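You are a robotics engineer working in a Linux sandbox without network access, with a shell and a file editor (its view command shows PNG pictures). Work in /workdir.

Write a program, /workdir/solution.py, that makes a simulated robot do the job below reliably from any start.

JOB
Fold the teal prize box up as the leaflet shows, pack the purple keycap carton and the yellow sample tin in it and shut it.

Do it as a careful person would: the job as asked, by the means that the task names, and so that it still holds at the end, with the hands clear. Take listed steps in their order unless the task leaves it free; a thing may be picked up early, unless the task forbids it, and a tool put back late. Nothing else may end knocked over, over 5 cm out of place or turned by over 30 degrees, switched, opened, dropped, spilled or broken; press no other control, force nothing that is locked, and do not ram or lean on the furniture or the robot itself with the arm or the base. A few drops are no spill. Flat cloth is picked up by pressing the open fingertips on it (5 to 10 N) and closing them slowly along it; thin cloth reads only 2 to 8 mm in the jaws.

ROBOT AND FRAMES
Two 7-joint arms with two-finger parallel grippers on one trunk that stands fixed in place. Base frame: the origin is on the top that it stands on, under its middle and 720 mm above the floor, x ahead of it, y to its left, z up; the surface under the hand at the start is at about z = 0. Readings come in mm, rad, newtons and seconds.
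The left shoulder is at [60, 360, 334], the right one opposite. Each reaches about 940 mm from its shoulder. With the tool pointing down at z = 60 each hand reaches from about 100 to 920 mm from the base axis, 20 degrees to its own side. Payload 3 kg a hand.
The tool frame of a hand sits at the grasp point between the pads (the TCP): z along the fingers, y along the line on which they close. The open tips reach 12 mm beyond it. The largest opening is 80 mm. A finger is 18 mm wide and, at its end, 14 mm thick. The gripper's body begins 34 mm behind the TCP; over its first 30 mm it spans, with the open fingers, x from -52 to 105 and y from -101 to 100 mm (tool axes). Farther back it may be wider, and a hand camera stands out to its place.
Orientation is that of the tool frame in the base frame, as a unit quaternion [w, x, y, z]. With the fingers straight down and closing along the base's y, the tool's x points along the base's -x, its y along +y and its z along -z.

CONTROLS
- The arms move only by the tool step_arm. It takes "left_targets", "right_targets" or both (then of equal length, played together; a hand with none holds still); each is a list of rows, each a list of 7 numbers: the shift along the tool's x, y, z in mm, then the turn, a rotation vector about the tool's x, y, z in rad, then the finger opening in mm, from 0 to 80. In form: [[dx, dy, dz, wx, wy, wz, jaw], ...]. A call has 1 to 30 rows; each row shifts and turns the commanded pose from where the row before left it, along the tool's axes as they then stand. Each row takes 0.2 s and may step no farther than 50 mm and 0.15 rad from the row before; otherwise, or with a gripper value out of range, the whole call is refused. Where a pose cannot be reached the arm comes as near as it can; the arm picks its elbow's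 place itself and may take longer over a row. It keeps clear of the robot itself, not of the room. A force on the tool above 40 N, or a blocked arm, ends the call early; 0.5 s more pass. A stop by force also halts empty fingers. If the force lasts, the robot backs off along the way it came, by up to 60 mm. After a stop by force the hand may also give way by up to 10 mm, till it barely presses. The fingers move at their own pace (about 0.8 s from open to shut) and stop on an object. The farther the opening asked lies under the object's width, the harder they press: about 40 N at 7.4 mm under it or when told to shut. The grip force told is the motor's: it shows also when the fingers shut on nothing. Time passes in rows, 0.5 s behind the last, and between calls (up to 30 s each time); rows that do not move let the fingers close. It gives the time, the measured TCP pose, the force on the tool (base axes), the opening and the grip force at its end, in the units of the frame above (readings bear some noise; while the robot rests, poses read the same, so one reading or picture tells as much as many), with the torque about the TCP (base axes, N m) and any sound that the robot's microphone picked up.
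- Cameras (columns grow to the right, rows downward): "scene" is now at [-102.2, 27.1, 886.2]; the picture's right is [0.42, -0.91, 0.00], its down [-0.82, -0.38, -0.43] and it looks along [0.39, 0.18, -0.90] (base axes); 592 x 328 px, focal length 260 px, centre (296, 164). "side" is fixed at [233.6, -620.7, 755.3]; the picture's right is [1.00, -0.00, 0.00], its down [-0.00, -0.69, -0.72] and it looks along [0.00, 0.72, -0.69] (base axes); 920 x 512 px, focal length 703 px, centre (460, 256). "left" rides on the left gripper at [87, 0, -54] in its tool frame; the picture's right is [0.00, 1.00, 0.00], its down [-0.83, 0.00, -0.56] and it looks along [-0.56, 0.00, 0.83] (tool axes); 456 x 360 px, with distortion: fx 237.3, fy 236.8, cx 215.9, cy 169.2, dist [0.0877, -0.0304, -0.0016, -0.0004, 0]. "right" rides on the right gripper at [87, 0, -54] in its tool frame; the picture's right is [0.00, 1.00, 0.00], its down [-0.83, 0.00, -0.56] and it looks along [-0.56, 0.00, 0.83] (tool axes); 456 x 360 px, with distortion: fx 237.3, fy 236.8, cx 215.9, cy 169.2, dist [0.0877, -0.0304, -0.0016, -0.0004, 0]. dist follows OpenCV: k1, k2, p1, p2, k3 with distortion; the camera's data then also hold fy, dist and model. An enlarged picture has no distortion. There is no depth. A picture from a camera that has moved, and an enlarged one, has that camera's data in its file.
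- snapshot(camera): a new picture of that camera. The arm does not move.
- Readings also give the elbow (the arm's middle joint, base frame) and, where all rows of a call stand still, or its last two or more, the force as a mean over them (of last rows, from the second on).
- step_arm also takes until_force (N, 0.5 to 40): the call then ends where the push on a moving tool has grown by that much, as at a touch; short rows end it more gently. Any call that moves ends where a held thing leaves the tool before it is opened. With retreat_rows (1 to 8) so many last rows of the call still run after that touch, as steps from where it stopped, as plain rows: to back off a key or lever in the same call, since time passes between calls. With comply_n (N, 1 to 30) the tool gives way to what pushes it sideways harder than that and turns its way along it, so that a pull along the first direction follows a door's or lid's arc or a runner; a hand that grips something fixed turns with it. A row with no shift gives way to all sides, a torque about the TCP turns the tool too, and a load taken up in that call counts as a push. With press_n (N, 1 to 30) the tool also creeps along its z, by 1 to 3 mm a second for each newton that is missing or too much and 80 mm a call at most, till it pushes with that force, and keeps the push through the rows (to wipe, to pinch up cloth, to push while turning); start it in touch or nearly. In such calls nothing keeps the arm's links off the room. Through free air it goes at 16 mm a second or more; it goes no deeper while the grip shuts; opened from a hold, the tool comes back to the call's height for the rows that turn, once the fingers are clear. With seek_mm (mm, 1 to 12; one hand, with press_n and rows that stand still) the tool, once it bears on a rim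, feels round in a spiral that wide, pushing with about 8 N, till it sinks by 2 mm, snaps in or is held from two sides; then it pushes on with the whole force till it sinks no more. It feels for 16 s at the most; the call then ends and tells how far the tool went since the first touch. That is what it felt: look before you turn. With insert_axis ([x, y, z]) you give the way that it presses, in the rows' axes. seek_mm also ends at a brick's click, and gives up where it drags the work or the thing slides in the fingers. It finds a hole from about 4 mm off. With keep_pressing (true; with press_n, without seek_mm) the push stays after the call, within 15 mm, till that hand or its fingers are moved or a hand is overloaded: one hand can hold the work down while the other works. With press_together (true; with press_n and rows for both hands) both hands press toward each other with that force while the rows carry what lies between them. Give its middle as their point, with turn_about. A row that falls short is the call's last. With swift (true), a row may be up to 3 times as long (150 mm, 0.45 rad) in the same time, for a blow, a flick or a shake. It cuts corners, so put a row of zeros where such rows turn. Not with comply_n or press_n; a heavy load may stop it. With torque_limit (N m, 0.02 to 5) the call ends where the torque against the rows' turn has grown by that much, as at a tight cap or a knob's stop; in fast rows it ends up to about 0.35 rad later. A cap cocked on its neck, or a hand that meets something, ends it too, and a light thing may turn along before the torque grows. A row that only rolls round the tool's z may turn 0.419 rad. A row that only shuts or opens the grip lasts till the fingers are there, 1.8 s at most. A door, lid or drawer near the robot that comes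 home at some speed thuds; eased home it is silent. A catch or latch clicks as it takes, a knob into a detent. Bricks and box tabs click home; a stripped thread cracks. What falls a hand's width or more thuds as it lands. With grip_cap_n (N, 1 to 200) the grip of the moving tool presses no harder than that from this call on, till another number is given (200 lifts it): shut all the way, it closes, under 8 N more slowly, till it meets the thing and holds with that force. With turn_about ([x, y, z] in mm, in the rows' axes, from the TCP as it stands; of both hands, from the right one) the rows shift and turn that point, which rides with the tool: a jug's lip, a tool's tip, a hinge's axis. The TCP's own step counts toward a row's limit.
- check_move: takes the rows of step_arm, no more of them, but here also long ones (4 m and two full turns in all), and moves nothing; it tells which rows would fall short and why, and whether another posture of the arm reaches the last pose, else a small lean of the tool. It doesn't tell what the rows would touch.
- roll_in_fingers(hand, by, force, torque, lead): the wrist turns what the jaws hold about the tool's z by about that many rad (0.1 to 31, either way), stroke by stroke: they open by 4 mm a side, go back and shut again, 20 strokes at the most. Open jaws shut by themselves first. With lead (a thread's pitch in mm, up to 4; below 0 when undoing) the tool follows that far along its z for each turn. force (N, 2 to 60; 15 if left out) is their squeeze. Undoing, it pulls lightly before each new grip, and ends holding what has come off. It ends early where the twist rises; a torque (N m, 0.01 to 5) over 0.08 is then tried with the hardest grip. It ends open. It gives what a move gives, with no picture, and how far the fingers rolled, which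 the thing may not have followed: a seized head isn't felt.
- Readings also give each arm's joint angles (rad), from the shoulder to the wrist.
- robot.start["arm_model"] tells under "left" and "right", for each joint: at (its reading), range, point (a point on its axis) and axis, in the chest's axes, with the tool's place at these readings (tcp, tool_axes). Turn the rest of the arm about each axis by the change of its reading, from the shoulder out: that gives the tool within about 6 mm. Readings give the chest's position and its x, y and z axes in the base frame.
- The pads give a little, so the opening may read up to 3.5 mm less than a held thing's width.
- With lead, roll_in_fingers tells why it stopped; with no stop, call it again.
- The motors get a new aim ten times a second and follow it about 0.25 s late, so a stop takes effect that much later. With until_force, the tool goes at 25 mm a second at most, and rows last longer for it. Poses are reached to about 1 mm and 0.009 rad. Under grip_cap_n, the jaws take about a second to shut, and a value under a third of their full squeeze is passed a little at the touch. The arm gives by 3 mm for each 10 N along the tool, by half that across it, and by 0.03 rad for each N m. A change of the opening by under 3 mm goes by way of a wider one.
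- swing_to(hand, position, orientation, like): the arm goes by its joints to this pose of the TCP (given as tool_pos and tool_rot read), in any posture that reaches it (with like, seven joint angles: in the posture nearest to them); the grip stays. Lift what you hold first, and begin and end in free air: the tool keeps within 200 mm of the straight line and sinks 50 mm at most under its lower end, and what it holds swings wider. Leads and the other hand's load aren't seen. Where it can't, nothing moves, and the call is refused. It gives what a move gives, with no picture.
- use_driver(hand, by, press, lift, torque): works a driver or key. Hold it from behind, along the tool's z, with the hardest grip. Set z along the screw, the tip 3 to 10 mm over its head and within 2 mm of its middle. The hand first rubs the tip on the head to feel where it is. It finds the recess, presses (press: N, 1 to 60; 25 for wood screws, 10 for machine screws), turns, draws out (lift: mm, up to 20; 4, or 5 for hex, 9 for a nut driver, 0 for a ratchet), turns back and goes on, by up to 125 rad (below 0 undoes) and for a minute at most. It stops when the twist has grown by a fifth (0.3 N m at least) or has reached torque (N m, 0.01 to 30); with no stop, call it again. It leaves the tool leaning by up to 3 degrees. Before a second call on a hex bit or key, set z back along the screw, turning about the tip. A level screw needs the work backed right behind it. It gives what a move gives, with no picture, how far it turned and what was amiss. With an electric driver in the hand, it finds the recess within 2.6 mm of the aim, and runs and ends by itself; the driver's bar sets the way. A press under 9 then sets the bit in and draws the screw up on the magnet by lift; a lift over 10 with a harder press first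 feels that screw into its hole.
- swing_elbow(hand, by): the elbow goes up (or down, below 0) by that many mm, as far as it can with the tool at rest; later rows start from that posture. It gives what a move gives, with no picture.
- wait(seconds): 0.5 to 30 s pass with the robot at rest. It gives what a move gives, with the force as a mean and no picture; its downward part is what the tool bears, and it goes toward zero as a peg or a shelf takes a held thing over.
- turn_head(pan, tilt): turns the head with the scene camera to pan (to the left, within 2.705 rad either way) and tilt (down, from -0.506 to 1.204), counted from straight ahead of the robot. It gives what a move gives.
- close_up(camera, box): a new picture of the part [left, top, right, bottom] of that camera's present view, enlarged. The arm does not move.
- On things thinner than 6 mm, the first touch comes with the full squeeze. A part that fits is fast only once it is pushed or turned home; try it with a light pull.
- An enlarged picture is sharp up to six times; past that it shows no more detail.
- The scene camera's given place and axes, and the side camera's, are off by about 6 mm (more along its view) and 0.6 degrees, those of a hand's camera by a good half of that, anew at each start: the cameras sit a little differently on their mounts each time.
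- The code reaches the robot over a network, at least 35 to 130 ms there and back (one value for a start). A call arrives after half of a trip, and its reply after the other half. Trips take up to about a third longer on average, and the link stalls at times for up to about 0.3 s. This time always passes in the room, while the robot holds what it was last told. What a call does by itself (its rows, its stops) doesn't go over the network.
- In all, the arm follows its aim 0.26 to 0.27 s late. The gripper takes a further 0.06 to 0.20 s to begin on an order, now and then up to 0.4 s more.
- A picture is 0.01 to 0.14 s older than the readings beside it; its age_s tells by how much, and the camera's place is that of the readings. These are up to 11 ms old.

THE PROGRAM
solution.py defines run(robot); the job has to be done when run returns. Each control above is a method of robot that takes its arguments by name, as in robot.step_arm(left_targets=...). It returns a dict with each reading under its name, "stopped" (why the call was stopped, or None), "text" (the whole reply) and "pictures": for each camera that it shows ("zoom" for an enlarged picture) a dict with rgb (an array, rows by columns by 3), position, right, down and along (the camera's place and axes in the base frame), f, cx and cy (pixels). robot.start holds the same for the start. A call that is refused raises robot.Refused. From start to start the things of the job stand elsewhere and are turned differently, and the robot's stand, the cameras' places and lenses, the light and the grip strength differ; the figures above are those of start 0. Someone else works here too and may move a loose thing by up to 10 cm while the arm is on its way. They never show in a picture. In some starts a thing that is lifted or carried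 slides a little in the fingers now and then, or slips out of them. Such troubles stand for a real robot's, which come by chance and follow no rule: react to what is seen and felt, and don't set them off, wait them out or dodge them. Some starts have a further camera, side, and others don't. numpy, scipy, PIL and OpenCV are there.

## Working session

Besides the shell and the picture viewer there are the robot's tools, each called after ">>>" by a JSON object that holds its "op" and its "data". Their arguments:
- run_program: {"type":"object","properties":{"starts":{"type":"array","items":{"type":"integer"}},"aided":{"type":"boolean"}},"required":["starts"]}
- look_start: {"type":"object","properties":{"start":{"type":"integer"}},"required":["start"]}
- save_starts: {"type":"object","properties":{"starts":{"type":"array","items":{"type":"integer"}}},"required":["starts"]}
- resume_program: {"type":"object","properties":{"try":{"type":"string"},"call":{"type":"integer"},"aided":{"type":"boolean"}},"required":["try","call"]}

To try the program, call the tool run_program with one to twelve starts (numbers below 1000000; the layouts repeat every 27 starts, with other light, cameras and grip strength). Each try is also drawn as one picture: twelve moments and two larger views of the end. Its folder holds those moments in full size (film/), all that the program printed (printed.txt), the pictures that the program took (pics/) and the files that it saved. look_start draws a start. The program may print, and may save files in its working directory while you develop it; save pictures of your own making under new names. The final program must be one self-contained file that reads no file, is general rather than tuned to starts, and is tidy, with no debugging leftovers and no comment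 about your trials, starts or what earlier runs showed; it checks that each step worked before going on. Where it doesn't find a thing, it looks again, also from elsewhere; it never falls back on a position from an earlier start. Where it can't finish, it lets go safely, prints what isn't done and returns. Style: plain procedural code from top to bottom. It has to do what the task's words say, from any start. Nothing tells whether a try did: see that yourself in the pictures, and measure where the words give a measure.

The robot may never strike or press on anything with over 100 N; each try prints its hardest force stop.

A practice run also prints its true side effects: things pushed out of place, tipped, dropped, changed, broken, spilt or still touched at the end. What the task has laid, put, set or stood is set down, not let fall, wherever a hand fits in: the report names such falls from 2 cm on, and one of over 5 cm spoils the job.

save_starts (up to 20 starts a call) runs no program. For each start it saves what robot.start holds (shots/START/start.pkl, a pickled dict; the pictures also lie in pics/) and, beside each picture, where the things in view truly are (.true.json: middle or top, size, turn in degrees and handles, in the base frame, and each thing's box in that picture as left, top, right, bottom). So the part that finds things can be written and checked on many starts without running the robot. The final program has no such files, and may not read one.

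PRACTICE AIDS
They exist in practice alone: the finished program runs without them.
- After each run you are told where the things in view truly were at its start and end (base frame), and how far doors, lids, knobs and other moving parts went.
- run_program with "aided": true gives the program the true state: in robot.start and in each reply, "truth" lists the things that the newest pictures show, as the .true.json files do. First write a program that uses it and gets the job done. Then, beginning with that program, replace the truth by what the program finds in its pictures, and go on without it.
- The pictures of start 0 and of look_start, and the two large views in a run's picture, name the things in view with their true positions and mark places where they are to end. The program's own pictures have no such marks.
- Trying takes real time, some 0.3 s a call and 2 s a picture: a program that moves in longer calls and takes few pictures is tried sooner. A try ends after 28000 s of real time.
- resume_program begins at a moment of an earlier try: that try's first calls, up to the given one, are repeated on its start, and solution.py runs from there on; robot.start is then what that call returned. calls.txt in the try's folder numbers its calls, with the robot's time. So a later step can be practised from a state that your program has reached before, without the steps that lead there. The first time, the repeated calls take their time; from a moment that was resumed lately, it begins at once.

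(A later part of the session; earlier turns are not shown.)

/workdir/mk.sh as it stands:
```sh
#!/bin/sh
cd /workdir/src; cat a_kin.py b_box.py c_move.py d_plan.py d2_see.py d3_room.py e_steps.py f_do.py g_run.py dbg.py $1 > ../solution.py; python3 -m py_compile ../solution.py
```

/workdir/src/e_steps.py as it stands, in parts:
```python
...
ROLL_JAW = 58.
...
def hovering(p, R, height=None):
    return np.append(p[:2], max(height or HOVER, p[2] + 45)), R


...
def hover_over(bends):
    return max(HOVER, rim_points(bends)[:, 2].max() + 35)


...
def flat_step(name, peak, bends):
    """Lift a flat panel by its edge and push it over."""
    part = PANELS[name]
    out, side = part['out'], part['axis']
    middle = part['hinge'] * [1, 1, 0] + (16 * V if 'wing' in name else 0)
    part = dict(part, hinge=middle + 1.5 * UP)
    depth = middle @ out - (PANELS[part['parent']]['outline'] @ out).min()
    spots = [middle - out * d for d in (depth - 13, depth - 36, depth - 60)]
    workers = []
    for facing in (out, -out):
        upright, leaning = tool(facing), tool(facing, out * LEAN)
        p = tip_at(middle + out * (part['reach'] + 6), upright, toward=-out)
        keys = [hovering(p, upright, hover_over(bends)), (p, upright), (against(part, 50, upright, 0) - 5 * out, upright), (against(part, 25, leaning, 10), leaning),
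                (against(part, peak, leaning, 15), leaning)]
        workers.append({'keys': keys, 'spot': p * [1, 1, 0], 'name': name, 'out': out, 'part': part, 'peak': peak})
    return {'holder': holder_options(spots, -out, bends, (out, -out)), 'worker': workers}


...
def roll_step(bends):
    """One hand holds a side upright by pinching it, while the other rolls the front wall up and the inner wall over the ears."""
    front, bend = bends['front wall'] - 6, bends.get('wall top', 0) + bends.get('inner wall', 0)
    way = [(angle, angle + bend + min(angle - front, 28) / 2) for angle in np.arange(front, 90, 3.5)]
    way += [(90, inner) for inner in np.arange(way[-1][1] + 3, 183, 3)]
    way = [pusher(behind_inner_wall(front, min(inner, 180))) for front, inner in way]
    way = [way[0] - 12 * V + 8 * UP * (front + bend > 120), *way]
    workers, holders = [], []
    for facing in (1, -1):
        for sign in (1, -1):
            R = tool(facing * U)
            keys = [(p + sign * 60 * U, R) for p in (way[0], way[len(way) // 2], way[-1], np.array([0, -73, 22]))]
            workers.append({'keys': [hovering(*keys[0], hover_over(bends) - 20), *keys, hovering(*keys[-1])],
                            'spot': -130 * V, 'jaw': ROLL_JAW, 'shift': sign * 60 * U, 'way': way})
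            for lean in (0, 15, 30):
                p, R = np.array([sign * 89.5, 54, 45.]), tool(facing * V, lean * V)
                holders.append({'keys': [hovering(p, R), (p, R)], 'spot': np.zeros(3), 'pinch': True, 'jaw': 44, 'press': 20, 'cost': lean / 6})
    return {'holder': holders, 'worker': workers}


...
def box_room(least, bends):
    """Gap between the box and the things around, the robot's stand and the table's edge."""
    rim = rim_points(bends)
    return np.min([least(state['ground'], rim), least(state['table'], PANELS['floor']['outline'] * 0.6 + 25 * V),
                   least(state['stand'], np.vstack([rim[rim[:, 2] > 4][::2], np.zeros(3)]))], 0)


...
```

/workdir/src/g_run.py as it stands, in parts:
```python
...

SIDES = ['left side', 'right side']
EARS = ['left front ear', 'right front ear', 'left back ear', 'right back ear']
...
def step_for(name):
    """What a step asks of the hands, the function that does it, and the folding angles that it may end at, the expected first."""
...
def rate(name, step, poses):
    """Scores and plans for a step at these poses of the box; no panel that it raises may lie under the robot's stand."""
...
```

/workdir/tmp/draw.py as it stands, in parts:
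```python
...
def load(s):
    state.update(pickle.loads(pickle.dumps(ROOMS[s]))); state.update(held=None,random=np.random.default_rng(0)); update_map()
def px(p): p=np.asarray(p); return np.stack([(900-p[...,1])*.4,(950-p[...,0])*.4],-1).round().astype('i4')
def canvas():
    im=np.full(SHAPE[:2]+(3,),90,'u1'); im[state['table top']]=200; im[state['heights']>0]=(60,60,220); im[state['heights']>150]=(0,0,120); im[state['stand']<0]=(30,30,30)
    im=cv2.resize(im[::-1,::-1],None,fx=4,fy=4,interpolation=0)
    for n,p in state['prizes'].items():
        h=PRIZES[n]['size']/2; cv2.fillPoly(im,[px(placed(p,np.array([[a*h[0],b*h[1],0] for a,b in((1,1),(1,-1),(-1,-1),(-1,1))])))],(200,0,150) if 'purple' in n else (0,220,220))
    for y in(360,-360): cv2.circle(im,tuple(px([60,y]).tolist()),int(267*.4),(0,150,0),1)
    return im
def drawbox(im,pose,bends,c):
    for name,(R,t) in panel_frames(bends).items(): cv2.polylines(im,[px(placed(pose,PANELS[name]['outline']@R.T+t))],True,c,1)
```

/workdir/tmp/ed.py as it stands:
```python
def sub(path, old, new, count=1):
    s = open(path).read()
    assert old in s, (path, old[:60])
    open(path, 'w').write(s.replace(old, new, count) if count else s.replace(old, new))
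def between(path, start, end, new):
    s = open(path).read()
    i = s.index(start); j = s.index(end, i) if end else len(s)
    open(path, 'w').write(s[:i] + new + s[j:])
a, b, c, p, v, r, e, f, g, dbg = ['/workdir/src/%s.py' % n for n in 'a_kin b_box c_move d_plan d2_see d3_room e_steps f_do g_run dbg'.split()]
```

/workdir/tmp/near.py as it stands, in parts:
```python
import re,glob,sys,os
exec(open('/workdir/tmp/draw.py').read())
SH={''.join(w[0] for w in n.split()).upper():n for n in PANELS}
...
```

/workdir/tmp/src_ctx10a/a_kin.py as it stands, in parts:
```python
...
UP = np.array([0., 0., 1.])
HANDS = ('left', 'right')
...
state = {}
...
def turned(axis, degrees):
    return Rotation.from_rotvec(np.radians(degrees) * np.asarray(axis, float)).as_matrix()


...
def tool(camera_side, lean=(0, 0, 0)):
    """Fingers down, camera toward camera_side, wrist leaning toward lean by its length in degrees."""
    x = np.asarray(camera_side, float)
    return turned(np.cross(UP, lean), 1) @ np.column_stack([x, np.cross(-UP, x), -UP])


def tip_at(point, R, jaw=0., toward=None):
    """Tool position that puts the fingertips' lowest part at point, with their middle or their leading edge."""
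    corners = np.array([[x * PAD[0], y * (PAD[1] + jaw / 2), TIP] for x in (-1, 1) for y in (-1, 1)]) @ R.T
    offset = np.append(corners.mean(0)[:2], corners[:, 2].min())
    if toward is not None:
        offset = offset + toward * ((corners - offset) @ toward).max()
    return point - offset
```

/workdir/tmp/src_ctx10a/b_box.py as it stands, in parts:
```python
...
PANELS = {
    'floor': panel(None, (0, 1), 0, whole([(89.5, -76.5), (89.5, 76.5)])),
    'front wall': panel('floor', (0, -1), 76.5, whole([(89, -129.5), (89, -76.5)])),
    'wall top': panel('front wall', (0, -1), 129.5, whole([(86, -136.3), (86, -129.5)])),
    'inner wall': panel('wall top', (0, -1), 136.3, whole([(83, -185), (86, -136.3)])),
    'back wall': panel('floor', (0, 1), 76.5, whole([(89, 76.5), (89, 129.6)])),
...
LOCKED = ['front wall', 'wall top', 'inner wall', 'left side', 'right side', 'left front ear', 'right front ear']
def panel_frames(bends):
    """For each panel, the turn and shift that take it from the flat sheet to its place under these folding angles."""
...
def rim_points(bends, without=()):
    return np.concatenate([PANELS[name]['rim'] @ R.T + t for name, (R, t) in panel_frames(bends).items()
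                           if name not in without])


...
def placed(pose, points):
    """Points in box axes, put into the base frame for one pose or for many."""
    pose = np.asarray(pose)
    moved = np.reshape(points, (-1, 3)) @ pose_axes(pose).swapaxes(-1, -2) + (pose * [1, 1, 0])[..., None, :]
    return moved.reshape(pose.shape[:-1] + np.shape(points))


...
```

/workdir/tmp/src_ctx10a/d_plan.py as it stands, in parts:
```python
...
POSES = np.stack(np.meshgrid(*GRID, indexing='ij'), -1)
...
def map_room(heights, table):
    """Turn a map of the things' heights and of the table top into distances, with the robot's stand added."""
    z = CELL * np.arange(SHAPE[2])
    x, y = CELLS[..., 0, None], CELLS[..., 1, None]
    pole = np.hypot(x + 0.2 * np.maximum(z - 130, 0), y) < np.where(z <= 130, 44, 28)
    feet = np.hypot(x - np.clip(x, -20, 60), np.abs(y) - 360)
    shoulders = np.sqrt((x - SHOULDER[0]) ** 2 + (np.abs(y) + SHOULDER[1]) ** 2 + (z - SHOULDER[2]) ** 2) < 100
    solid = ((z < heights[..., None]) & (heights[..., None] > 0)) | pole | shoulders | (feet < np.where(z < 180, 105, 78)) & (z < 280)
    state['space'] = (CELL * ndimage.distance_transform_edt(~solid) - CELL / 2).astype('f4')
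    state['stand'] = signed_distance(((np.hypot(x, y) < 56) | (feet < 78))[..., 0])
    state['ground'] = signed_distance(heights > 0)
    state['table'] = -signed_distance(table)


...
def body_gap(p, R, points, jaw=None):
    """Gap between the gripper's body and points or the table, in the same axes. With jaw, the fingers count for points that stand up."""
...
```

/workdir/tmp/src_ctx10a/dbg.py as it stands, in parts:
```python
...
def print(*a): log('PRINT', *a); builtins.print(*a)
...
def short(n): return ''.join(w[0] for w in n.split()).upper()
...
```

```bash
cd /workdir && PYTHONPATH=tmp python3 - <<'E'
from ed import *
sub(p, "((np.hypot(x, y) < 56) | (feet < 78))", "((np.hypot(x, y) < 50) | (feet < 103))")
E
./mk.sh; cat fk.sh; cat fake.py; time ./fk.sh 0 2 3 6 11 17 19 20 21
```

```text
#!/bin/sh
export OMP_NUM_THREADS=1 OPENBLAS_NUM_THREADS=1
echo "$@" | tr ' ' '\n' | xargs -P2 -n1 python3 /workdir/fake.py 2>&1
import sys, os, pickle, time, builtins
os.makedirs('/workdir/tmp/fake', exist_ok=True); os.chdir('/workdir/tmp/fake')
src = open(os.environ.get('SOL', '/workdir/solution.py')).read()
ROOMS = pickle.load(open('/workdir/tmp/rooms.pkl', 'rb'))
def one(s, seed=0):
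    G = {}
    exec(src.replace("reading(hand, 'contact_force') @ out > 2.5", 'True').replace("'log.txt'", f"'log{s}.txt'").replace("'full.txt'", "'/dev/null'").replace('default_rng(0)', f'default_rng({seed})'), G)
    np, state, chain, follow, Rotation = G['np'], G['state'], G['chain'], G['follow'], G['Rotation']
    events = []; rng = np.random.default_rng(seed); worst = {'slack': 99, 'around': 99, 'arms': 99}
    class Robot:
        class Refused(Exception): pass
        def __init__(s):
            s.q = {h: G['HOME'].copy() for h in G['HANDS']}; s.jaw = {h: 80. for h in s.q}; s.t = 0; s.calls = 0; s.thick = {h: 3 for h in s.q}; s.start = s.reply()
        def reply(s, stopped=None, text=''):
            s.calls += 1; r = {'t': s.t, 'stopped': stopped, 'text': text}
            for h, q in s.q.items():
                p, R = chain(h, q)[:2]
                r |= {h + '_tool_pos': p, h + '_tool_rot': np.roll(Rotation.from_matrix(R).as_quat(), 1), h + '_joint angles': q, h + '_opening': s.jaw[h], h + '_contact_force': np.zeros(3)}
            return r
        def watch(s, h):
            balls = chain(h, s.q[h])[2]
            now = {'slack': G['slack'](s.q[h]), 'around': (G['lookup'](state['space'], balls[5:]) - G['RADII'][5:]).min(), 'arms': G['ball_gap'](balls, chain(G['OTHER'][h], s.q[G['OTHER'][h]])[2])}
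                if v < -2 and not (k == 'around' and s.thick[h] > 9): events.append(f'!{k}{v:.0f}'); G['log']('EVENT', k, round(v), h, s.q[h].round(2).tolist(), (G['lookup'](state['space'], balls[5:]) - G['RADII'][5:]).argmin() + 5)
        def step_arm(s, left_targets=None, right_targets=None, **m):
            h, rows = ('left', left_targets) if left_targets else ('right', right_targets)
            p, R = chain(h, s.q[h])[:2]; assert len(rows) <= 30
            for i, r in enumerate(rows):
                assert np.linalg.norm(r[:3]) <= 50 and np.linalg.norm(r[3:6]) <= .15 and 0 <= r[6] <= 80, r
                p = p + R @ r[:3]; R = R @ Rotation.from_rotvec(r[3:6]).as_matrix(); s.t += .2
                q0 = s.q[h]
                if np.any(r[:6]): s.q[h] = follow(h, s.q[h], p, R)
                s.jaw[h] = max(r[6], s.thick[h]) if r[6] < 45 else r[6]
                if G['slack'](s.q[h]) < -3 or np.linalg.norm(chain(h, s.q[h])[0] - p) > 3:
                    s.q[h] = np.clip(s.q[h], G['LOW'], G['HIGH']); events.append('!REACH'); G['log']('REACH', h, i, chain(h, s.q[h])[0] - p, q0.round(2).tolist(), s.q[h].round(2).tolist(), np.linalg.svd(chain(h, s.q[h])[3])[1][-1]); return s.reply(text='out of reach')
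                if i % 4 == 3 or i == len(rows) - 1: s.watch(h)
                if 'until_force' in m and i + 1 >= min(len(rows) * (.46 if len(rows) < 28 else .9), 28): return s.reply(f'row {i + 1} line')
            s.t += .6; return s.reply(text='click' if m.get('press_n') == 28 else '')
        def swing_to(s, hand, position, like, orientation):
            q0 = s.q[hand]
            for q in np.linspace(q0, like, 6): s.q[hand] = q; s.watch(hand)
            s.t += 2.5; return s.reply()
        def wait(s, seconds): s.t += seconds; return s.reply()
    robot = Robot(); room = pickle.loads(pickle.dumps(ROOMS[s]))
    def survey(): state.update(room); G['update_map']()
    def see_box(outcomes=({},), views=()):
        G['park'](); ok = not state.pop('trouble', False)
        state['bends'] = state['bends'] | (outcomes[0] if ok else {}); state['ok'] = ok
        state['pose'] = state['pose'] + rng.normal(size=3) * [1, 1, .006] * (6 if G['is_flat']() else 2); return []
    def see_prize(name, views): return state.pop('down', state['prizes'][name])
    def put(plan):
        p, R = G['on_box'](*plan['worker']['keys'][1]); g, A = state['held']['keys'][1]; M = R @ A.T; c = p - M @ g
        state['down'] = np.array([c[0], c[1], np.arctan2(M[1, 0], M[0, 0])])
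    def wrap(name, before=None, after=None):
        f = G[name]
        def g(*a, **k):
            if before: before(*a)
            r = f(*a, **k)
            if after: after(*a)
            return r
        G[name] = g
    G.update(survey=survey, see_box=see_box, see_prize=see_prize, check_box=lambda hands: None, picture=lambda c: None, trace_prize=lambda *a: None,
             find_prize=lambda v, n, w: state['prizes'][n].copy())
    G['print'] = lambda *a: (events.append('<' + ' '.join(map(str, a))[:90] + '>'), G['log'](*a))
    wrap('trace_plan', lambda n, sc, p: events.append(f"{G['short'](n)}{sc:.0f}"))
    wrap('slide', lambda w: events.append('~'), lambda w: events.append('%.0f' % G['pose_distance'](w[0], state['pose'])))
    wrap('back_off', lambda: state.update(trouble=True))
    wrap('pick_up', lambda n, r: (robot.thick.update({r['hand']: 48}), events.append(str(r['hold']))))
    wrap('put_in', put, lambda p: robot.thick.update(left=3, right=3))
    t = time.time(); G['run'](robot)
    out = []
    for e in events:
        if out and e[0] == '!' and out[-1][:4] == e[:4]: out[-1] = max(e, out[-1], key=lambda x: (len(x), x))
        else: out.append(e)
    builtins.print(s, 'sim %d calls %d cpu %d:' % (robot.t, robot.calls, time.time() - t), ' '.join(out).replace('~ ', '~').replace('<The box is folded, packed and shut.>', 'OK'), flush=True)
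if __name__ == '__main__':
    seed = int(os.environ.get('SEED', 0))
    for s in map(int, sys.argv[1:]): one(s, seed)
2 sim 960 calls 497 cpu 40: LS19 ~191 RS18 LFE22 RFE21 ~159 LBE22 RBE20 FW19 IW17 BW22 ~166 LF22 RLW19 !arms-3 LLW15 ~61 PKC22 (0, 0, 0) ~106 YST22 (0, 0, 0) ~596 L21 OK
3 sim 993 calls 514 cpu 36: ~188 LS8 ~285 RS12 RFE17 RBE14 LFE10 ~286 LBE21 ~227 FW19 IW18 BW22 ~101 LF15 LLW13 ~644 RLW21 PKC17 (0, 0, 0) YST22 (0, 0, 0) ~159 L20 OK
0 sim 946 calls 490 cpu 96: ~178 ~130 LS16 ~595 RS12 ~332 RFE19 RBE15 ~501 LFE20 ~88 LBE21 ~40 FW12 ~156 ~530 IW20 ~191 BW12 ~59 RLW14 ~139 LF21 ~195 ~38 ~<sliding the box: no hand can take hold of the box to slide it> ~<sliding the box: no hand can take hold of the box to slide it> ~15 ~<sliding the box: no hand can take hold of the box to slide it> ~<sliding the box: no hand can take hold of the box to slide it> ~<sliding the box: no hand can take hold of the box to slide it> ~<sliding the box: no hand can take hold of the box to slide it> ~<sliding the box: no hand can take hold of the box to slide it> ~<sliding the box: no hand can take hold of the box to slide it> ~<sliding the box: no hand can take hold of the box to slide it> ~<sliding the box: no hand can take hold of the box to slide it> ~<sliding the box: no hand can take hold of the box to slide it> ~<sliding the box: no hand can take hold of the box to slide it> ~<sliding the box: no hand can take hold of the box to slide it> <Not finished, since there is no place where the arms could work on the box. Not done: left>
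6 sim 1266 calls 653 cpu 72: ~138 ~136 LS14 ~355 ~73 ~38 ~162 ~2 ~529 ~215 RS10 ~253 RFE19 RBE15 ~524 LFE22 LBE21 ~33 FW19 IW19 BW21 ~283 LLW19 ~255 LF15 ~615 RLW19 ~132 PKC22 (0, 0, 0) YST22 (0, 0, 0) ~274 L21 OK
11 sim 1142 calls 592 cpu 62: ~126 ~35 RS14 ~270 LS13 ~231 LFE21 RFE14 ~460 RBE21 ~390 LBE20 ~221 FW17 IW21 BW21 ~43 LLW16 ~135 LF19 ~323 ~38 RLW20 ~254 PKC22 (0, 0, 0) YST22 (0, 0, 0) ~194 L21 OK
19 sim 88 calls 47 cpu 4: ~120 LS17 <Not finished, since there is no place where the arms could work on the box. Not done: righ>
17 sim 993 calls 513 cpu 52: ~120 LS20 ~488 RS18 ~200 RFE22 RBE21 LFE20 LBE19 FW18 IW20 BW21 ~349 LF21 RLW15 ~229 LLW21 ~180 PKC21 (0, 0, 0) YST12 (0, 0, 0) ~560 L21 OK
21 sim 1055 calls 548 cpu 70: ~159 ~49 LS17 ~175 ~36 ~33 ~45 ~26 RS2 ~262 RFE18 RBE15 ~403 LFE14 ~235 LBE20 ~87 FW14 ~462 ~289 IW18 ~198 ~101 ~115 ~!arms-3 605 !arms-3 BW20 ~139 LLW8 ~155 ~55 LF4 <Not finished, since there is no place where the arms could work on the box. Not done: righ>
20 sim 1391 calls 731 cpu 117: ~166 ~87 LS17 ~182 ~8 ~3 ~17 ~74 ~<sliding the box: no hand can take hold of the box to slide it> ~<sliding the box: no hand can take hold of the box to slide it> ~37 ~2 ~202 RS7 ~118 RFE20 RBE11 ~489 LFE20 ~72 LBE20 ~38 FW12 ~530 ~217 IW16 ~82 BW15 ~228 LF21 ~412 RLW3 ~416 ~80 ~11 ~<sliding the box: no hand can take hold of the box to slide it> ~<sliding the box: no hand can take hold of the box to slide it> ~<sliding the box: no hand can take hold of the box to slide it> ~<sliding the box: no hand can take hold of the box to slide it> ~<sliding the box: no hand can take hold of the box to slide it> ~<sliding the box: no hand can take hold of the box to slide it> ~10 ~53 ~9 ~18 ~3 ~4 ~5 ~1 ~5 ~3 ~2 <Not finished, since there is no place where the arms could work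 on the box. Not done: left>
real	4m43.607s
user	8m38.888s
sys	0m32.805s
```

```bash
cd /workdir && cat > tmp/maps2.py <<'E'
import sys,re
exec(open('/workdir/tmp/draw.py').read())
SH={''.join(w[0] for w in n.split()).upper():n for n in PANELS}
ims=[]
for s in map(int,sys.argv[1:]):
    load(s); im=canvas(); drawbox(im,state['pose'],{},(255,128,0))
    plans=[l for l in open(f'/workdir/tmp/fake/log{s}.txt') if l.startswith('PLAN')]
    for l in plans:
        m=re.match(r'PLAN (.*?) (-?\d+) t \S+ \[\s*(\S+)\s+(\S+)\s+(\S+?)\s*\]',l); pose=np.array([float(m[3]),float(m[4]),np.radians(float(m[5]))])
        a,b=px(placed(pose,np.array([[0,0,0],[0,100,0.]]))); cv2.arrowedLine(im,tuple(a.tolist()),tuple(b.tolist()),(0,0,0),1); cv2.putText(im,short(m[1]),tuple(b.tolist()),0,.33,(0,60,0))
    if plans: drawbox(im,pose,{'left side':80,'right side':80},(0,0,0))
    im=im[70:500,60:600]; cv2.putText(im,str(s),(5,20),0,.7,(255,255,255)); ims.append(im)
while len(ims)%2: ims.append(ims[0]*0)
cv2.imwrite('/workdir/tmp/m.png',np.vstack([np.hstack(ims[i:i+2]) for i in range(0,len(ims),2)]))
E
python3 tmp/maps2.py 0 19 20 21
```

```text
(no output)
```

View /workdir/tmp/m.png

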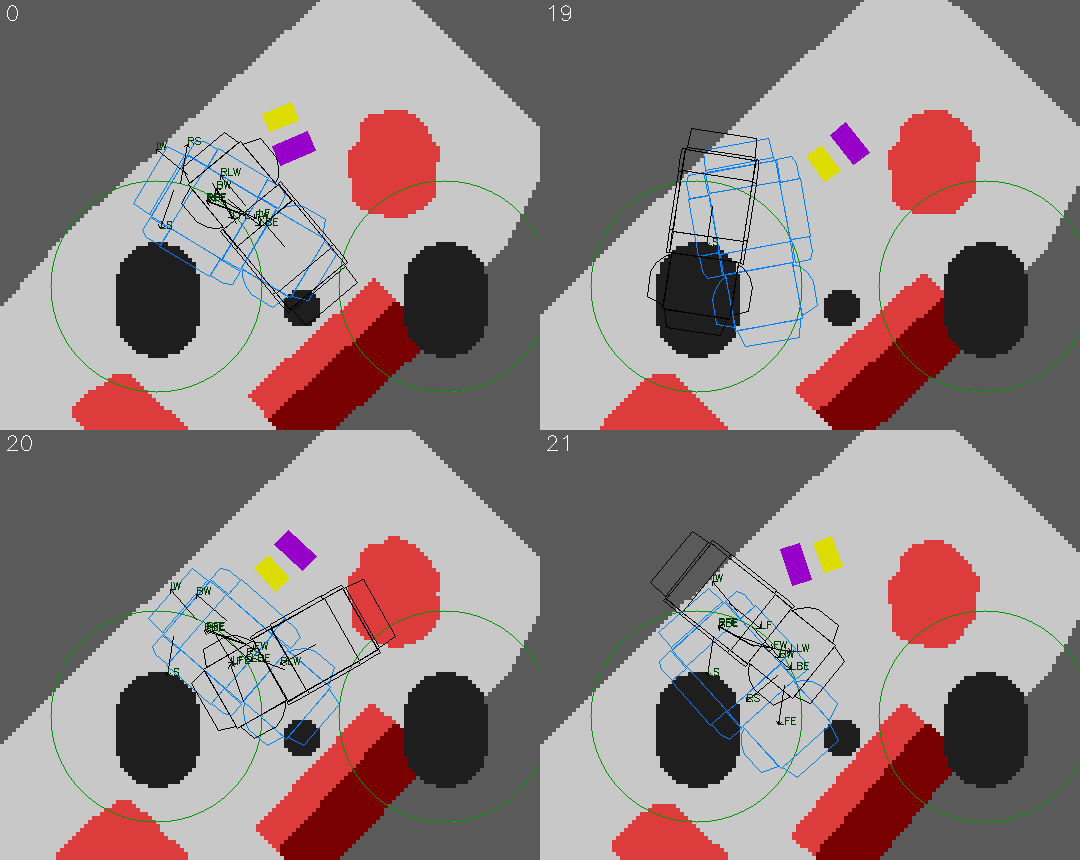

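```bash
cd /workdir && sed -n '1,94p' src/d3_room.py | grep -n -A32 "def cells_under_box"; cat > tmp/feas19.py <<'E'
import sys,time
exec(open('/workdir/tmp/draw.py').read())
s=int(sys.argv[1]); load(s); state['refused']={h:[] for h in HANDS}; state['passed']={h:[] for h in HANDS}
name=sys.argv[2]; state['bends']=eval(sys.argv[3])
room=box_room(least_over_grid,state['bends']).ravel(); poses=POSES.reshape(-1,3); ok=np.nonzero(room>-8)[0]
step=step_for(name); t=time.time()
sc=np.array([x for b in np.array_split(ok,len(ok)//1500+1) for x,_ in rate(name,step,poses[b])])
print(len(ok),'poses',(sc>0).sum(),'feasible',time.time()-t)
for yaw in np.unique(poses[ok][sc>-20][:,2]):
    m=(poses[ok][:,2]==yaw)&(sc>-20); o=np.argsort(-np.minimum(sc[m],room[ok][m]+8))[:4]
    print(round(np.degrees(yaw)),m.sum(),[(poses[ok][m][i,:2].astype(int).tolist(),round(sc[m][i]),round(room[ok][m][i])) for i in o])
E
python3 tmp/feas19.py 19 'right side' "{'left side':80}"; python3 tmp/feas19.py 19 'right side' "{}"; cat tmp/fake/log19.txt | grep -E "^(PLAN|PLACE)" | cut -c1-100
```

```text
17:def cells_under_box():
18-    mask = np.zeros(SHAPE[:2], 'u1')
19-    for name, (R, t) in panel_frames(state['bends']).items():
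20-        corners = placed(state['pose'], PANELS[name]['outline'] @ R.T + t)
21-        cv2.fillPoly(mask, [np.round((corners - CORNER)[:, 1::-1] / CELL).astype('i4')], 1)
22-    return mask > 0
23-
24-
25-def find_leaflet(views):
26-    """Heights of the leaflet on its stand, which is told by the pattern of its drawings."""
27-    drawings, margins = (np.array([(u, 0.485 * w - 99, 0.875 * w) for u, w in spots]) for spots in (DRAWINGS, MARGINS))
28-    pose = best_match(views, 'pale', drawings, margins, poses_around(np.array([250., 0, 0]), 550, 25, 175, 10))[0]
29-    drawings, margins = ((points[:, None] + [(0, 0, 0), (16, 0, 0), (-16, 0, 0), (0, 5, 9), (0, -5, -9)]).reshape(-1, 3)
30-                         for points in (drawings, margins))
31-    near = [poses_around(pose + placed(pose * UP, shift * U), 25, 5, 10, 2.5) for shift in (-100, -50, 0, 50, 100)]
32-    pose, score = best_match(views, 'pale', drawings, margins, np.vstack(near))
33-    state['leaflet'] = pose, score  #D
34-    u, v = local_cells(pose)
35-    return np.clip(1.9 * (v + 106), 0, 272) * (np.abs(u) < 218) * (v < 104) * (score > 0.3)
36-
37-
38-def find_prize(views, name, within):
39-    """The pose of a prize in a part of the map, or None."""
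40-    colour, half = PRIZES[name]['colour'], PRIZES[name]['size'] / 2
41-    rim = np.array([(a, b) for a in np.linspace(-1, 1, 5) for b in np.linspace(-1, 1, 9) if max(abs(a), abs(b)) == 1])
42-
43-    def rings(*gaps):
44-        return np.array([[*point, 15.5] for gap in gaps for point in rim * (half + gap)])
45-
46-    spots = CELLS[within & ndimage.binary_dilation((votes(views, colour, CELLS + 15 * UP) > 0).any(0))]
47-    if len(spots) == 0:
48-        return None
49-    poses = (spots[:, None] + np.outer(np.radians(np.arange(0, 180, 15)), UP)).reshape(-1, 3)
2832 poses 9 feasible 0.6811270713806152
-110 5 [([300, 320], 13, -4), ([320, 300], 9, -4), ([300, 300], 14, -5), ([280, 320], 5, -5)]
-100 1 [([320, 280], 11, -2)]
-50 4 [([100, 80], 0, 9), ([120, 100], -1, 17), ([120, 80], -2, 4), ([100, 100], -3, 20)]
-40 3 [([80, 100], 3, 4), ([120, 100], 3, 17), ([140, 120], -2, 17)]
20 1 [([120, 140], -3, 12)]
30 1 [([140, 160], -6, -7)]
40 2 [([160, 160], 0, -7), ([180, 180], -8, -7)]
4745 poses 45 feasible 2.0165796279907227
-110 5 [([300, 320], 15, -4), ([320, 300], 15, -4), ([300, 300], 15, -5), ([280, 320], 13, -5)]
-100 13 [([260, 320], 16, 17), ([280, 300], 15, 17), ([300, 280], 14, 7), ([260, 300], 16, 5)]
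-90 11 [([280, 300], 14, 13), ([300, 280], 12, 9), ([260, 340], 9, 0), ([280, 320], 15, 0)]
-50 7 [([100, 80], 4, 9), ([120, 80], 4, 4), ([80, 80], 3, -5), ([120, 100], -1, 17)]
-40 6 [([80, 100], 3, 5), ([120, 100], 3, 27), ([140, 100], -1, 13), ([140, 80], -2, 0)]
-30 1 [([80, 100], 2, -7)]
-20 3 [([80, 100], 4, -5), ([100, 100], 2, 12), ([140, 120], -1, 22)]
-10 1 [([60, 120], 3, 0)]
0 3 [([40, 140], 13, 9), ([60, 140], 7, 23), ([40, 120], 12, -5)]
20 8 [([120, 160], 1, 26), ([160, 180], 1, -7), ([140, 140], -2, 7), ([160, 160], -2, -7)]
30 3 [([160, 180], -3, 0), ([160, 200], -4, 13), ([140, 160], -6, -7)]
40 4 [([160, 160], 3, -7), ([180, 180], 0, -7), ([200, 200], -3, -5), ([180, 200], -8, 9)]
PLACE [260. 320.  80.] score 16 effort 139 room 45 free 3514
PLAN left side 17 t 22.899999999999977 [260.8 319.2  81.3] {'holder': ('left', array([76.,  0.,  0.]
```

```bash
cd /workdir && sed -n '1,16p' src/d3_room.py; grep -n -A14 "^def tool\|^def tip_at" src/a_kin.py | head -50; B="{**dict.fromkeys(LOCKED,90.),'left back ear':84,'right back ear':84,'back wall':21"; for s in 0 20 21; do for n in 'left lid wing' 'right lid wing' 'lid flap'; do echo == $s $n; python3 tmp/feas19.py $s "$n" "$B}" | awk 'NR==1 || /, (1[0-9]|2[0-9]|[5-9]), -?[0-9]+\)/' | cut -c1-75; done; done
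```

```text
# ---------------------------------------------------------------- seeing the room

PRIZES = {'purple keycap carton': {'colour': 'purple', 'size': np.array([50., 95.]), 'across': -32.},
          'yellow sample tin': {'colour': 'yellow', 'size': np.array([48., 78.]), 'across': 34.5}}
DRAWINGS = [(u, w) for w in (236, 151) for u in (-150, -50, 50, 150)] + [(-155, 62), (-27, 60), (127, 56)]
MARGINS = [(u, w) for w in (236, 151) for u in (-205, -100, 0, 100, 205)] + [
    (u, w) for w in (275, 195, 107) for u in (-150, -50, 50, 150)] + [(-95, 60), (45, 60), (80, 60), (185, 56)]


def local_cells(pose):
    """Each cell of the map in the axes of a thing."""
    return np.moveaxis((CELLS - pose * [1, 1, 0]) @ pose_axes(pose), -1, 0)[:2]


120:def tool(camera_side, lean=(0, 0, 0)):
121-    """Fingers down, camera toward camera_side, wrist leaning toward lean by its length in degrees."""
122-    x = np.asarray(camera_side, float)
123-    return turned(np.cross(UP, lean), 1) @ np.column_stack([x, np.cross(-UP, x), -UP])
124-
125-
126:def tip_at(point, R, jaw=0., toward=None):
127-    """Tool position that puts the fingertips' lowest part at point, with their middle or their leading edge."""
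128-    corners = np.array([[x * PAD[0], y * (PAD[1] + jaw / 2), TIP] for x in (-1, 1) for y in (-1, 1)]) @ R.T
129-    offset = np.append(corners.mean(0)[:2], corners[:, 2].min())
130-    if toward is not None:
131-        offset = offset + toward * ((corners - offset) @ toward).max()
132-    return point - offset
== 0 left lid wing
2290 poses 31 feasible 2.5683631896972656
-180 6 [([300, 380], 10, 5), ([280, 380], 8, 5), ([280, 400], 6, 7), ([260,
-170 7 [([260, 400], 20, 10), ([260, 380], 20, 7), ([260, 420], 20, 5), ([2
-160 1 [([260, 380], 20, 4)]
-140 1 [([60, 140], 16, 0)]
-130 4 [([40, 140], 17, 0), ([60, 140], 15, 0), ([80, 140], 15, 0), ([100, 
-120 2 [([40, 140], 10, 0), ([60, 140], 21, -7)]
-60 2 [([480, -400], 15, 0), ([500, -380], 15, -7)]
-50 6 [([520, -400], 20, 20), ([540, -380], 19, 17), ([560, -360], 18, 13),
== 0 right lid wing
2290 poses 22 feasible 2.539440393447876
-170 2 [([280, 400], 12, 5), ([280, 380], 6, 0)]
-160 4 [([260, 400], 20, 7), ([260, 380], 19, 4), ([260, 420], 20, 0), ([30
-150 3 [([280, 380], 20, 7), ([240, 440], 21, 0), ([300, 380], 20, 0)]
-140 5 [([280, 400], 19, 5), ([260, 420], 19, 0), ([280, 380], 15, 0), ([30
-130 1 [([280, 360], 11, -4)]
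-50 3 [([260, 140], 16, 17), ([260, 120], 8, 4), ([280, 120], 16, -8)]
30 4 [([260, -40], 5, 0), ([240, -40], 5, 13), ([280, -40], 5, -5), ([260, 
== 0 lid flap
2290 poses 56 feasible 2.125725746154785
-130 2 [([280, 380], 18, 0), ([280, 360], 14, -4)]
-120 1 [([40, 140], 8, 0)]
-70 1 [([100, 140], 5, 16)]
-60 5 [([120, 120], 7, 27), ([120, 100], 7, 9), ([100, 80], 6, 0), ([100, 1
-50 6 [([120, 60], 7, 7), ([160, 80], 7, 10), ([140, 60], 7, 0), ([140, 80]
-40 8 [([180, 40], 14, 4), ([180, 60], 11, 21), ([160, 40], 5, 10), ([140, 
-30 10 [([220, 40], 12, 5), ([560, -340], 10, 5), ([540, -360], 14, 0), ([5
-20 6 [([560, -380], 21, 12), ([560, -360], 21, 5), ([560, -400], 20, 0), (
130 3 [([400, 280], 9, 0), ([400, 300], 5, 9), ([420, 300], 11, -5)]
140 7 [([380, 320], 9, 7), ([380, 340], 13, 0), ([360, 320], 6, 20), ([360,
150 7 [([340, 360], 5, 7), ([340, 340], 3, 9), ([340, 300], 5, -5), ([360, 
== 20 left lid wing
1699 poses 17 feasible 2.0711395740509033
-180 1 [([260, 380], 5, 5)]
-170 2 [([260, 380], 8, 0), ([260, 400], 19, -5)]
-140 1 [([60, 140], 11, 0)]
-130 3 [([40, 140], 18, 0), ([60, 140], 15, 0), ([80, 140], 14, 0)]
-120 1 [([40, 140], 10, 0)]
-60 1 [([480, -400], 15, -5)]
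-50 6 [([520, -400], 20, 17), ([540, -380], 19, 16), ([560, -360], 18, 13),
== 20 right lid wing
1699 poses 5 feasible 1.4921143054962158
-160 1 [([260, 400], 20, -7)]
30 5 [([260, -40], 5, 7), ([240, -40], 5, 16), ([280, -40], 5, -5), ([260, 
== 20 lid flap
1699 poses 31 feasible 1.3324594497680664
-120 1 [([40, 140], 9, 0)]
-70 1 [([100, 140], 5, 13)]
-60 3 [([120, 100], 7, 0), ([100, 80], 6, 0), ([100, 100], 5, 9)]
-50 3 [([120, 60], 7, 7), ([140, 80], 6, 10), ([140, 60], 7, -4)]
-40 3 [([160, 40], 5, 4), ([140, 40], 6, -4), ([120, 60], -5, 0)]
-30 7 [([560, -340], 10, 5), ([540, -360], 14, 0), ([540, -380], 6, 7), ([1
-20 5 [([560, -380], 21, 12), ([560, -360], 21, 4), ([560, -400], 20, 0), (
130 2 [([400, 280], 9, 4), ([400, 300], 5, -7)]
140 5 [([360, 320], 6, 7), ([360, 260], 5, -4), ([380, 300], 4, 0), ([360, 
150 2 [([340, 340], 3, 0), ([340, 300], 5, -7)]
== 21 left lid wing
1644 poses 18 feasible 1.8147845268249512
-160 1 [([100, 140], 7, 0)]
-130 2 [([40, 140], 21, 0), ([60, 140], 9, 0)]
-120 2 [([40, 140], 10, 0), ([60, 140], 15, 0)]
-60 5 [([480, -400], 15, 0), ([500, -400], 7, 7), ([480, -420], 7, 16), ([5
-50 4 [([520, -420], 14, 20), ([540, -400], 14, 20), ([560, -380], 13, 20),
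-40 1 [([560, -420], 17, -5)]
170 1 [([240, 220], 10, 10)]
== 21 right lid wing
1644 poses 7 feasible 0.9794726371765137
-30 1 [([540, -360], 16, 4)]
10 5 [([280, -20], 7, -5), ([160, -80], -2, -5), ([220, -60], -2, 0), ([200
30 5 [([260, -40], 5, 0), ([240, -40], 5, 13), ([280, -40], 5, -5), ([260, 
== 21 lid flap
1644 poses 18 feasible 0.7088179588317871
-120 2 [([40, 140], 9, 0), ([60, 140], 8, 0)]
-30 6 [([540, -360], 14, 4), ([560, -340], 10, 9), ([520, -400], 8, 4), ([5
-20 7 [([560, -380], 21, 15), ([560, -360], 21, 9), ([560, -400], 20, 7), (
-10 1 [([560, -340], 21, -7)]
140 2 [([360, 320], 6, -2), ([360, 340], 5, -7)]
```

```bash
cd /workdir && cat > tmp/feas20.py <<'E'
import sys,time
exec(open('/workdir/tmp/draw.py').read())
LOCK={**dict.fromkeys(LOCKED,90.),'left back ear':84,'right back ear':84,'back wall':21}
CASES=[('left side',{}),('right side',{'left side':80}),('left side',{'right side':80}),('left lid wing',LOCK),('right lid wing',LOCK),('lid flap',LOCK),('left lid wing',LOCK|{'right lid wing':94,'lid flap':57})]
def count(name,step,poses):
    sc=np.array([x for b in np.array_split(poses,len(poses)//1500+1) for x,_ in rate(name,step,b)]); return (sc>3).sum(),(sc>10).sum()
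for s in map(int,sys.argv[1:]):
  load(s); state['refused']={h:[] for h in HANDS}; state['passed']={h:[] for h in HANDS}
  out=[]
  for name,b in CASES:
    state['bends']=b
    room=box_room(least_over_grid,b).ravel(); poses=POSES.reshape(-1,3); poses=poses[(room>3)&(poses[:,1]>-200)]
    step=step_for(name); t=time.time(); a=count(name,step,poses); t=time.time()-t
    out.append(f"{short(name)} {len(poses)}: {a[0]}/{a[1]}"+('' if os.environ.get('Q') else " w%d"%count(name,{k:v for k,v in step.items() if k!='holder'},poses)[0])+f" {t:.0f}s")
  print(s,' | '.join(out))
E
OMP_NUM_THREADS=1 python3 tmp/feas20.py 0 19 & OMP_NUM_THREADS=1 python3 tmp/feas20.py 20 21; wait
```

```text
20 LS 3893: 56/36 w782 2s | RS 2009: 3/1 w196 1s | LS 2271: 7/3 w130 0s | LLW 670: 1/0 w119 1s | RLW 670: 3/0 w153 1s | LF 670: 7/0 w60 1s | LLW 956: 1/1 w184 1s
21 LS 3289: 47/30 w607 1s | RS 1641: 2/0 w95 0s | LS 1897: 6/2 w58 0s | LLW 463: 1/1 w83 1s | RLW 463: 2/0 w92 0s | LF 463: 0/0 w14 0s | LLW 707: 2/0 w138 1s
0 LS 4797: 169/129 w998 3s | RS 2585: 8/1 w286 1s | LS 2956: 72/45 w293 1s | LLW 1008: 9/5 w165 2s | RLW 1008: 9/6 w260 2s | LF 1008: 18/3 w102 1s | LLW 1348: 1/1 w257 2s
19 LS 3514: 67/42 w710 1s | RS 1767: 1/0 w99 0s | LS 2077: 16/9 w115 0s | LLW 578: 1/0 w55 0s | RLW 578: 0/0 w164 1s | LF 578: 4/0 w27 0s | LLW 791: 0/0 w116 1s
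```

```bash
cd /workdir && sed -n '/^BODY/,/^HANDS/p' src/a_kin.py | head -8; cat > tmp/feas21.py <<'E'
import sys,time,itertools
exec(open('/workdir/tmp/draw.py').read())
LOCK={**dict.fromkeys(LOCKED,90.),'left back ear':84,'right back ear':84,'back wall':21}
CASES=[('right side',{'left side':80}),('left side',{'right side':80}),('left lid wing',LOCK),('right lid wing',LOCK),('lid flap',LOCK),('left lid wing',LOCK|{'right lid wing':94,'lid flap':57})]
from collections import Counter
def opts(name,bends):
    part=PANELS[name]; out,side=part['out'],part['axis']; middle=part['hinge']*[1,1,0]+(16*V if 'wing' in name else 0)
    depth=middle@out-(PANELS[part['parent']]['outline']@out).min()
    raised=bends.get('back wall',0.)*(part['parent']=='lid'); F,t=panel_frames(bends)[part['parent']]; walls=(rim_points(bends)-t)@F
    O=[]
    for d in (depth-13,depth-40,depth-70):
      for s in (0,30,-30):
        spot=middle-out*d+side*s
        for az in (0,45,-45,90,-90,135,-135,180):
            facing=turned(UP,az)@-out
            for lean in (0,15,30,45,-15,-30,-45):
                if lean*(facing@-out)<-1: continue
                for roll in (0,18,-18):
                    R=tool(facing,facing*lean)@turned(U,roll); p=tip_at(spot+3*UP,R,0)
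                    if body_gap(p,R,walls,0)>2: O.append({'keys':[hovering(p,R,hover_over(bends)),(p,R)],'spot':spot,'jaw':0,'cost':abs(lean)/6+abs(roll)/5+abs(s)/20,'tag':(round(depth-d),s,az,lean,roll)})
    return O
for s in map(int,sys.argv[1:]):
  load(s); state['refused']={h:[] for h in HANDS}; state['passed']={h:[] for h in HANDS}
  out=[]
  for name,b in CASES:
    state['bends']=b
    room=box_room(least_over_grid,b).ravel(); poses=POSES.reshape(-1,3); poses=poses[(room>3)&(poses[:,1]>-200)]
    step=step_for(name); step['holder']=opts(name,b); t=time.time()
    res=[x for bb in np.array_split(poses,len(poses)//300+1) for x in rate(name,step,bb)]; sc=np.array([x for x,_ in res])
    print(s,f"{short(name)} {len(poses)} opts {len(step['holder'])}: {(sc>3).sum()}/{(sc>10).sum()} {time.time()-t:.0f}s",Counter(p['holder']['tag'][2:] for x,p in res if x>3).most_common(5),flush=True)
E
OMP_NUM_THREADS=1 python3 tmp/feas21.py 0 19 & OMP_NUM_THREADS=1 python3 tmp/feas21.py 20 21; wait
```

```text
BODY = np.array([[[-24, -101, -100], [24, 101, -34]], [[-52, -20, -80], [-24, 20, -44]],
                 [[75, -24, -90], [105, 24, -45]], [[24, -20, -110], [75, 20, -70]]], float)


def spin(R, angle, about_z):
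    c, s = np.cos(angle)[..., None], np.sin(angle)[..., None]
    x, y, z = R[..., 0], R[..., 1], R[..., 2]
    axes = [c * x + s * y, c * y - s * x, z] if about_z else [c * x - s * z, y, c * z + s * x]
20 RS 2009 opts 178: 2/1 7s [((0, 0, 0), 1), ((0, 15, 18), 1)]
0 RS 2585 opts 178: 28/16 11s [((-45, 0, 18), 14), ((0, 15, 18), 12), ((0, 0, 0), 1), ((0, 0, 18), 1)]
20 LS 2271 opts 178: 35/20 5s [((0, 15, 18), 23), ((-45, 0, 18), 8), ((0, 0, 18), 2), ((90, -15, -18), 1), ((-90, 15, 18), 1)]
0 LS 2956 opts 178: 143/95 11s [((0, 15, 18), 69), ((-45, 0, 18), 42), ((0, 30, 0), 12), ((0, 0, 18), 9), ((0, 15, 0), 9)]
20 LLW 670 opts 699: 5/2 17s [((-90, -45, -18), 2), ((-45, 0, 0), 1), ((-135, -15, 0), 1), ((-90, -45, 0), 1)]
0 LLW 1008 opts 699: 12/8 21s [((90, -45, 0), 5), ((-90, -45, -18), 2), ((-90, -45, 0), 2), ((-90, -30, 0), 1), ((90, -30, -18), 1)]
20 RLW 670 opts 699: 43/24 15s [((-45, 0, 18), 14), ((90, -45, 0), 12), ((-90, -30, 0), 5), ((-90, -45, 0), 5), ((90, -30, 0), 3)]
20 LF 670 opts 429: 1/0 6s [((0, 0, 18), 1)]
20 LLW 956 opts 168: 2/1 8s [((0, 0, 0), 1), ((-135, 0, 0), 1)]
21 RS 1641 opts 178: 2/0 3s [((0, 0, 0), 1), ((0, 15, 18), 1)]
21 LS 1897 opts 178: 26/16 2s [((0, 15, 18), 21), ((0, 0, 18), 2), ((0, 30, 0), 1), ((90, -15, -18), 1), ((-45, 0, 18), 1)]
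0 RLW 1008 opts 699: 69/47 31s [((-45, 0, 18), 24), ((90, -45, 0), 12), ((-90, -45, 0), 7), ((0, 0, 18), 6), ((90, -30, 0), 4)]
21 LLW 463 opts 699: 6/4 12s [((-135, 0, 0), 2), ((-90, -45, -18), 2), ((-135, -15, 0), 1), ((135, -30, -18), 1)]
0 LF 1008 opts 429: 7/2 10s [((0, 0, 18), 3), ((135, -30, 0), 3), ((135, 0, -18), 1)]
21 RLW 463 opts 699: 22/14 7s [((90, -45, 0), 7), ((-90, -30, 0), 5), ((-90, -45, 0), 3), ((-45, 0, 18), 2), ((-90, 30, 0), 1)]
21 LF 463 opts 429: 0/0 1s []
21 LLW 707 opts 168: 4/0 6s [((135, 0, 0), 1), ((-45, 0, 0), 1), ((0, 0, 0), 1), ((135, -30, -18), 1)]
0 LLW 1348 opts 168: 3/2 11s [((0, 0, 0), 2), ((135, -30, -18), 1)]
19 RS 1767 opts 178: 8/5 3s [((0, 15, 18), 6), ((0, 0, 18), 1), ((-45, 0, 18), 1)]
19 LS 2077 opts 178: 50/31 4s [((0, 15, 18), 31), ((-45, 0, 18), 12), ((0, 0, 18), 3), ((0, 30, 0), 3), ((135, -15, -18), 1)]
19 LLW 578 opts 699: 2/2 7s [((-90, -45, -18), 2)]
19 RLW 578 opts 699: 51/34 13s [((-45, 0, 18), 17), ((90, -45, 0), 10), ((-90, -30, 0), 9), ((90, -30, 0), 4), ((-90, -45, 0), 3)]
19 LF 578 opts 429: 1/0 3s [((135, -30, 0), 1)]
19 LLW 791 opts 168: 0/0 4s []
```

```bash
cd /workdir && PYTHONPATH=tmp python3 - <<'E'
from ed import *
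sub(e, "'spot': p * [1, 1, 0], 'name': name, 'out': out,", "'spot': middle - 70 * out, 'name': name, 'out': out,")
sub(e, "'spot': -130 * V, 'jaw': ROLL_JAW", "'spot': sign * 45 * U - 55 * V, 'jaw': ROLL_JAW")
E
./mk.sh; grep -n -A14 "^def update_map" src/d3_room.py;  OMP_NUM_THREADS=1 python3 tmp/feas20.py 0 19 & OMP_NUM_THREADS=1 python3 tmp/feas20.py 20 21; wait; OMP_NUM_THREADS=1 python3 tmp/feas21.py 19 & OMP_NUM_THREADS=1 python3 tmp/feas21.py 21; wait
```

```text
86:def update_map(with_prizes=True):
87-    heights = state['heights'].copy()
88-    if with_prizes:
89-        heights[cells_within(state['board'], (166, 166))] = 8
90-        for name, pose in state['prizes'].items():
91-            heights[cells_within(pose, PRIZES[name]['size'] + 8)] = 25
92-    map_room(heights, state['table top'])
93-
94-
95-# ---------------------------------------------------------------- looking
96-
97-TOUR = np.array([[0.1, -0.8, 0., 2.45, 0., 1.5, -1.47], [0.45, -0.2, 0., 2., 0., 1.35, -2.75], [-0.8, -0.23, 0., 2., 0., 1.35, -3.3]])
98-
99-
100-def picture(camera):
20 LS 3893: 56/36 w842 2s | RS 2009: 6/3 w204 1s | LS 2271: 7/3 w144 1s | LLW 670: 1/0 w119 1s | RLW 670: 3/0 w157 1s | LF 670: 34/6 w150 2s | LLW 956: 2/2 w186 1s
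21 LS 3289: 47/30 w648 1s | RS 1641: 5/1 w100 0s | LS 1897: 6/2 w64 0s | LLW 463: 1/1 w84 1s | RLW 463: 2/0 w91 0s | LF 463: 19/10 w79 1s | LLW 707: 3/1 w140 1s
0 LS 4797: 169/129 w1115 3s | RS 2585: 85/63 w387 2s | LS 2956: 73/46 w318 1s | LLW 1008: 17/11 w173 2s | RLW 1008: 9/6 w241 2s | LF 1008: 80/30 w255 3s | LLW 1348: 21/20 w288 2s
19 LS 3514: 67/42 w755 2s | RS 1767: 20/16 w122 1s | LS 2077: 17/9 w125 1s | LLW 578: 1/0 w56 0s | RLW 578: 0/0 w115 1s | LF 578: 35/12 w124 1s | LLW 791: 3/3 w120 1s
21 RS 1641 opts 178: 3/0 4s [((0, 0, 0), 1), ((0, 15, 18), 1), ((0, 15, 0), 1)]
19 RS 1767 opts 178: 20/15 5s [((0, 0, 0), 8), ((0, 15, 18), 6), ((0, 15, 0), 4), ((0, 0, 18), 1), ((-45, 0, 18), 1)]
21 LS 1897 opts 178: 26/16 2s [((0, 15, 18), 21), ((0, 0, 18), 2), ((0, 30, 0), 1), ((90, -15, -18), 1), ((-45, 0, 18), 1)]
19 LS 2077 opts 178: 52/31 5s [((0, 15, 18), 31), ((-45, 0, 18), 12), ((0, 0, 18), 3), ((0, 30, 0), 3), ((0, 0, 0), 1)]
19 LLW 578 opts 699: 2/2 7s [((-90, -45, -18), 2)]
21 LLW 463 opts 699: 7/4 12s [((-135, 0, 0), 2), ((-90, -45, -18), 2), ((135, -30, -18), 2), ((-135, -15, 0), 1)]
21 RLW 463 opts 699: 26/17 9s [((90, -45, 0), 11), ((-90, -30, 0), 5), ((-90, -45, 0), 3), ((90, -30, 0), 2), ((-45, 0, 18), 2)]
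19 RLW 578 opts 699: 48/32 12s [((-45, 0, 18), 16), ((90, -45, 0), 13), ((-90, -30, 0), 9), ((90, -30, 0), 5), ((-90, -45, 0), 3)]
21 LF 463 opts 429: 9/9 6s [((0, 15, 0), 4), ((0, 30, 0), 3), ((90, 0, 18), 2)]
19 LF 578 opts 429: 9/7 8s [((90, 0, 18), 3), ((0, 30, 0), 3), ((0, 15, 0), 2), ((135, -30, 0), 1)]
21 LLW 707 opts 168: 6/1 6s [((0, 0, 0), 2), ((135, -30, -18), 2), ((135, 0, 0), 1), ((-45, 0, 0), 1)]
19 LLW 791 opts 168: 4/3 5s [((0, 0, 0), 3), ((135, -30, -18), 1)]
```

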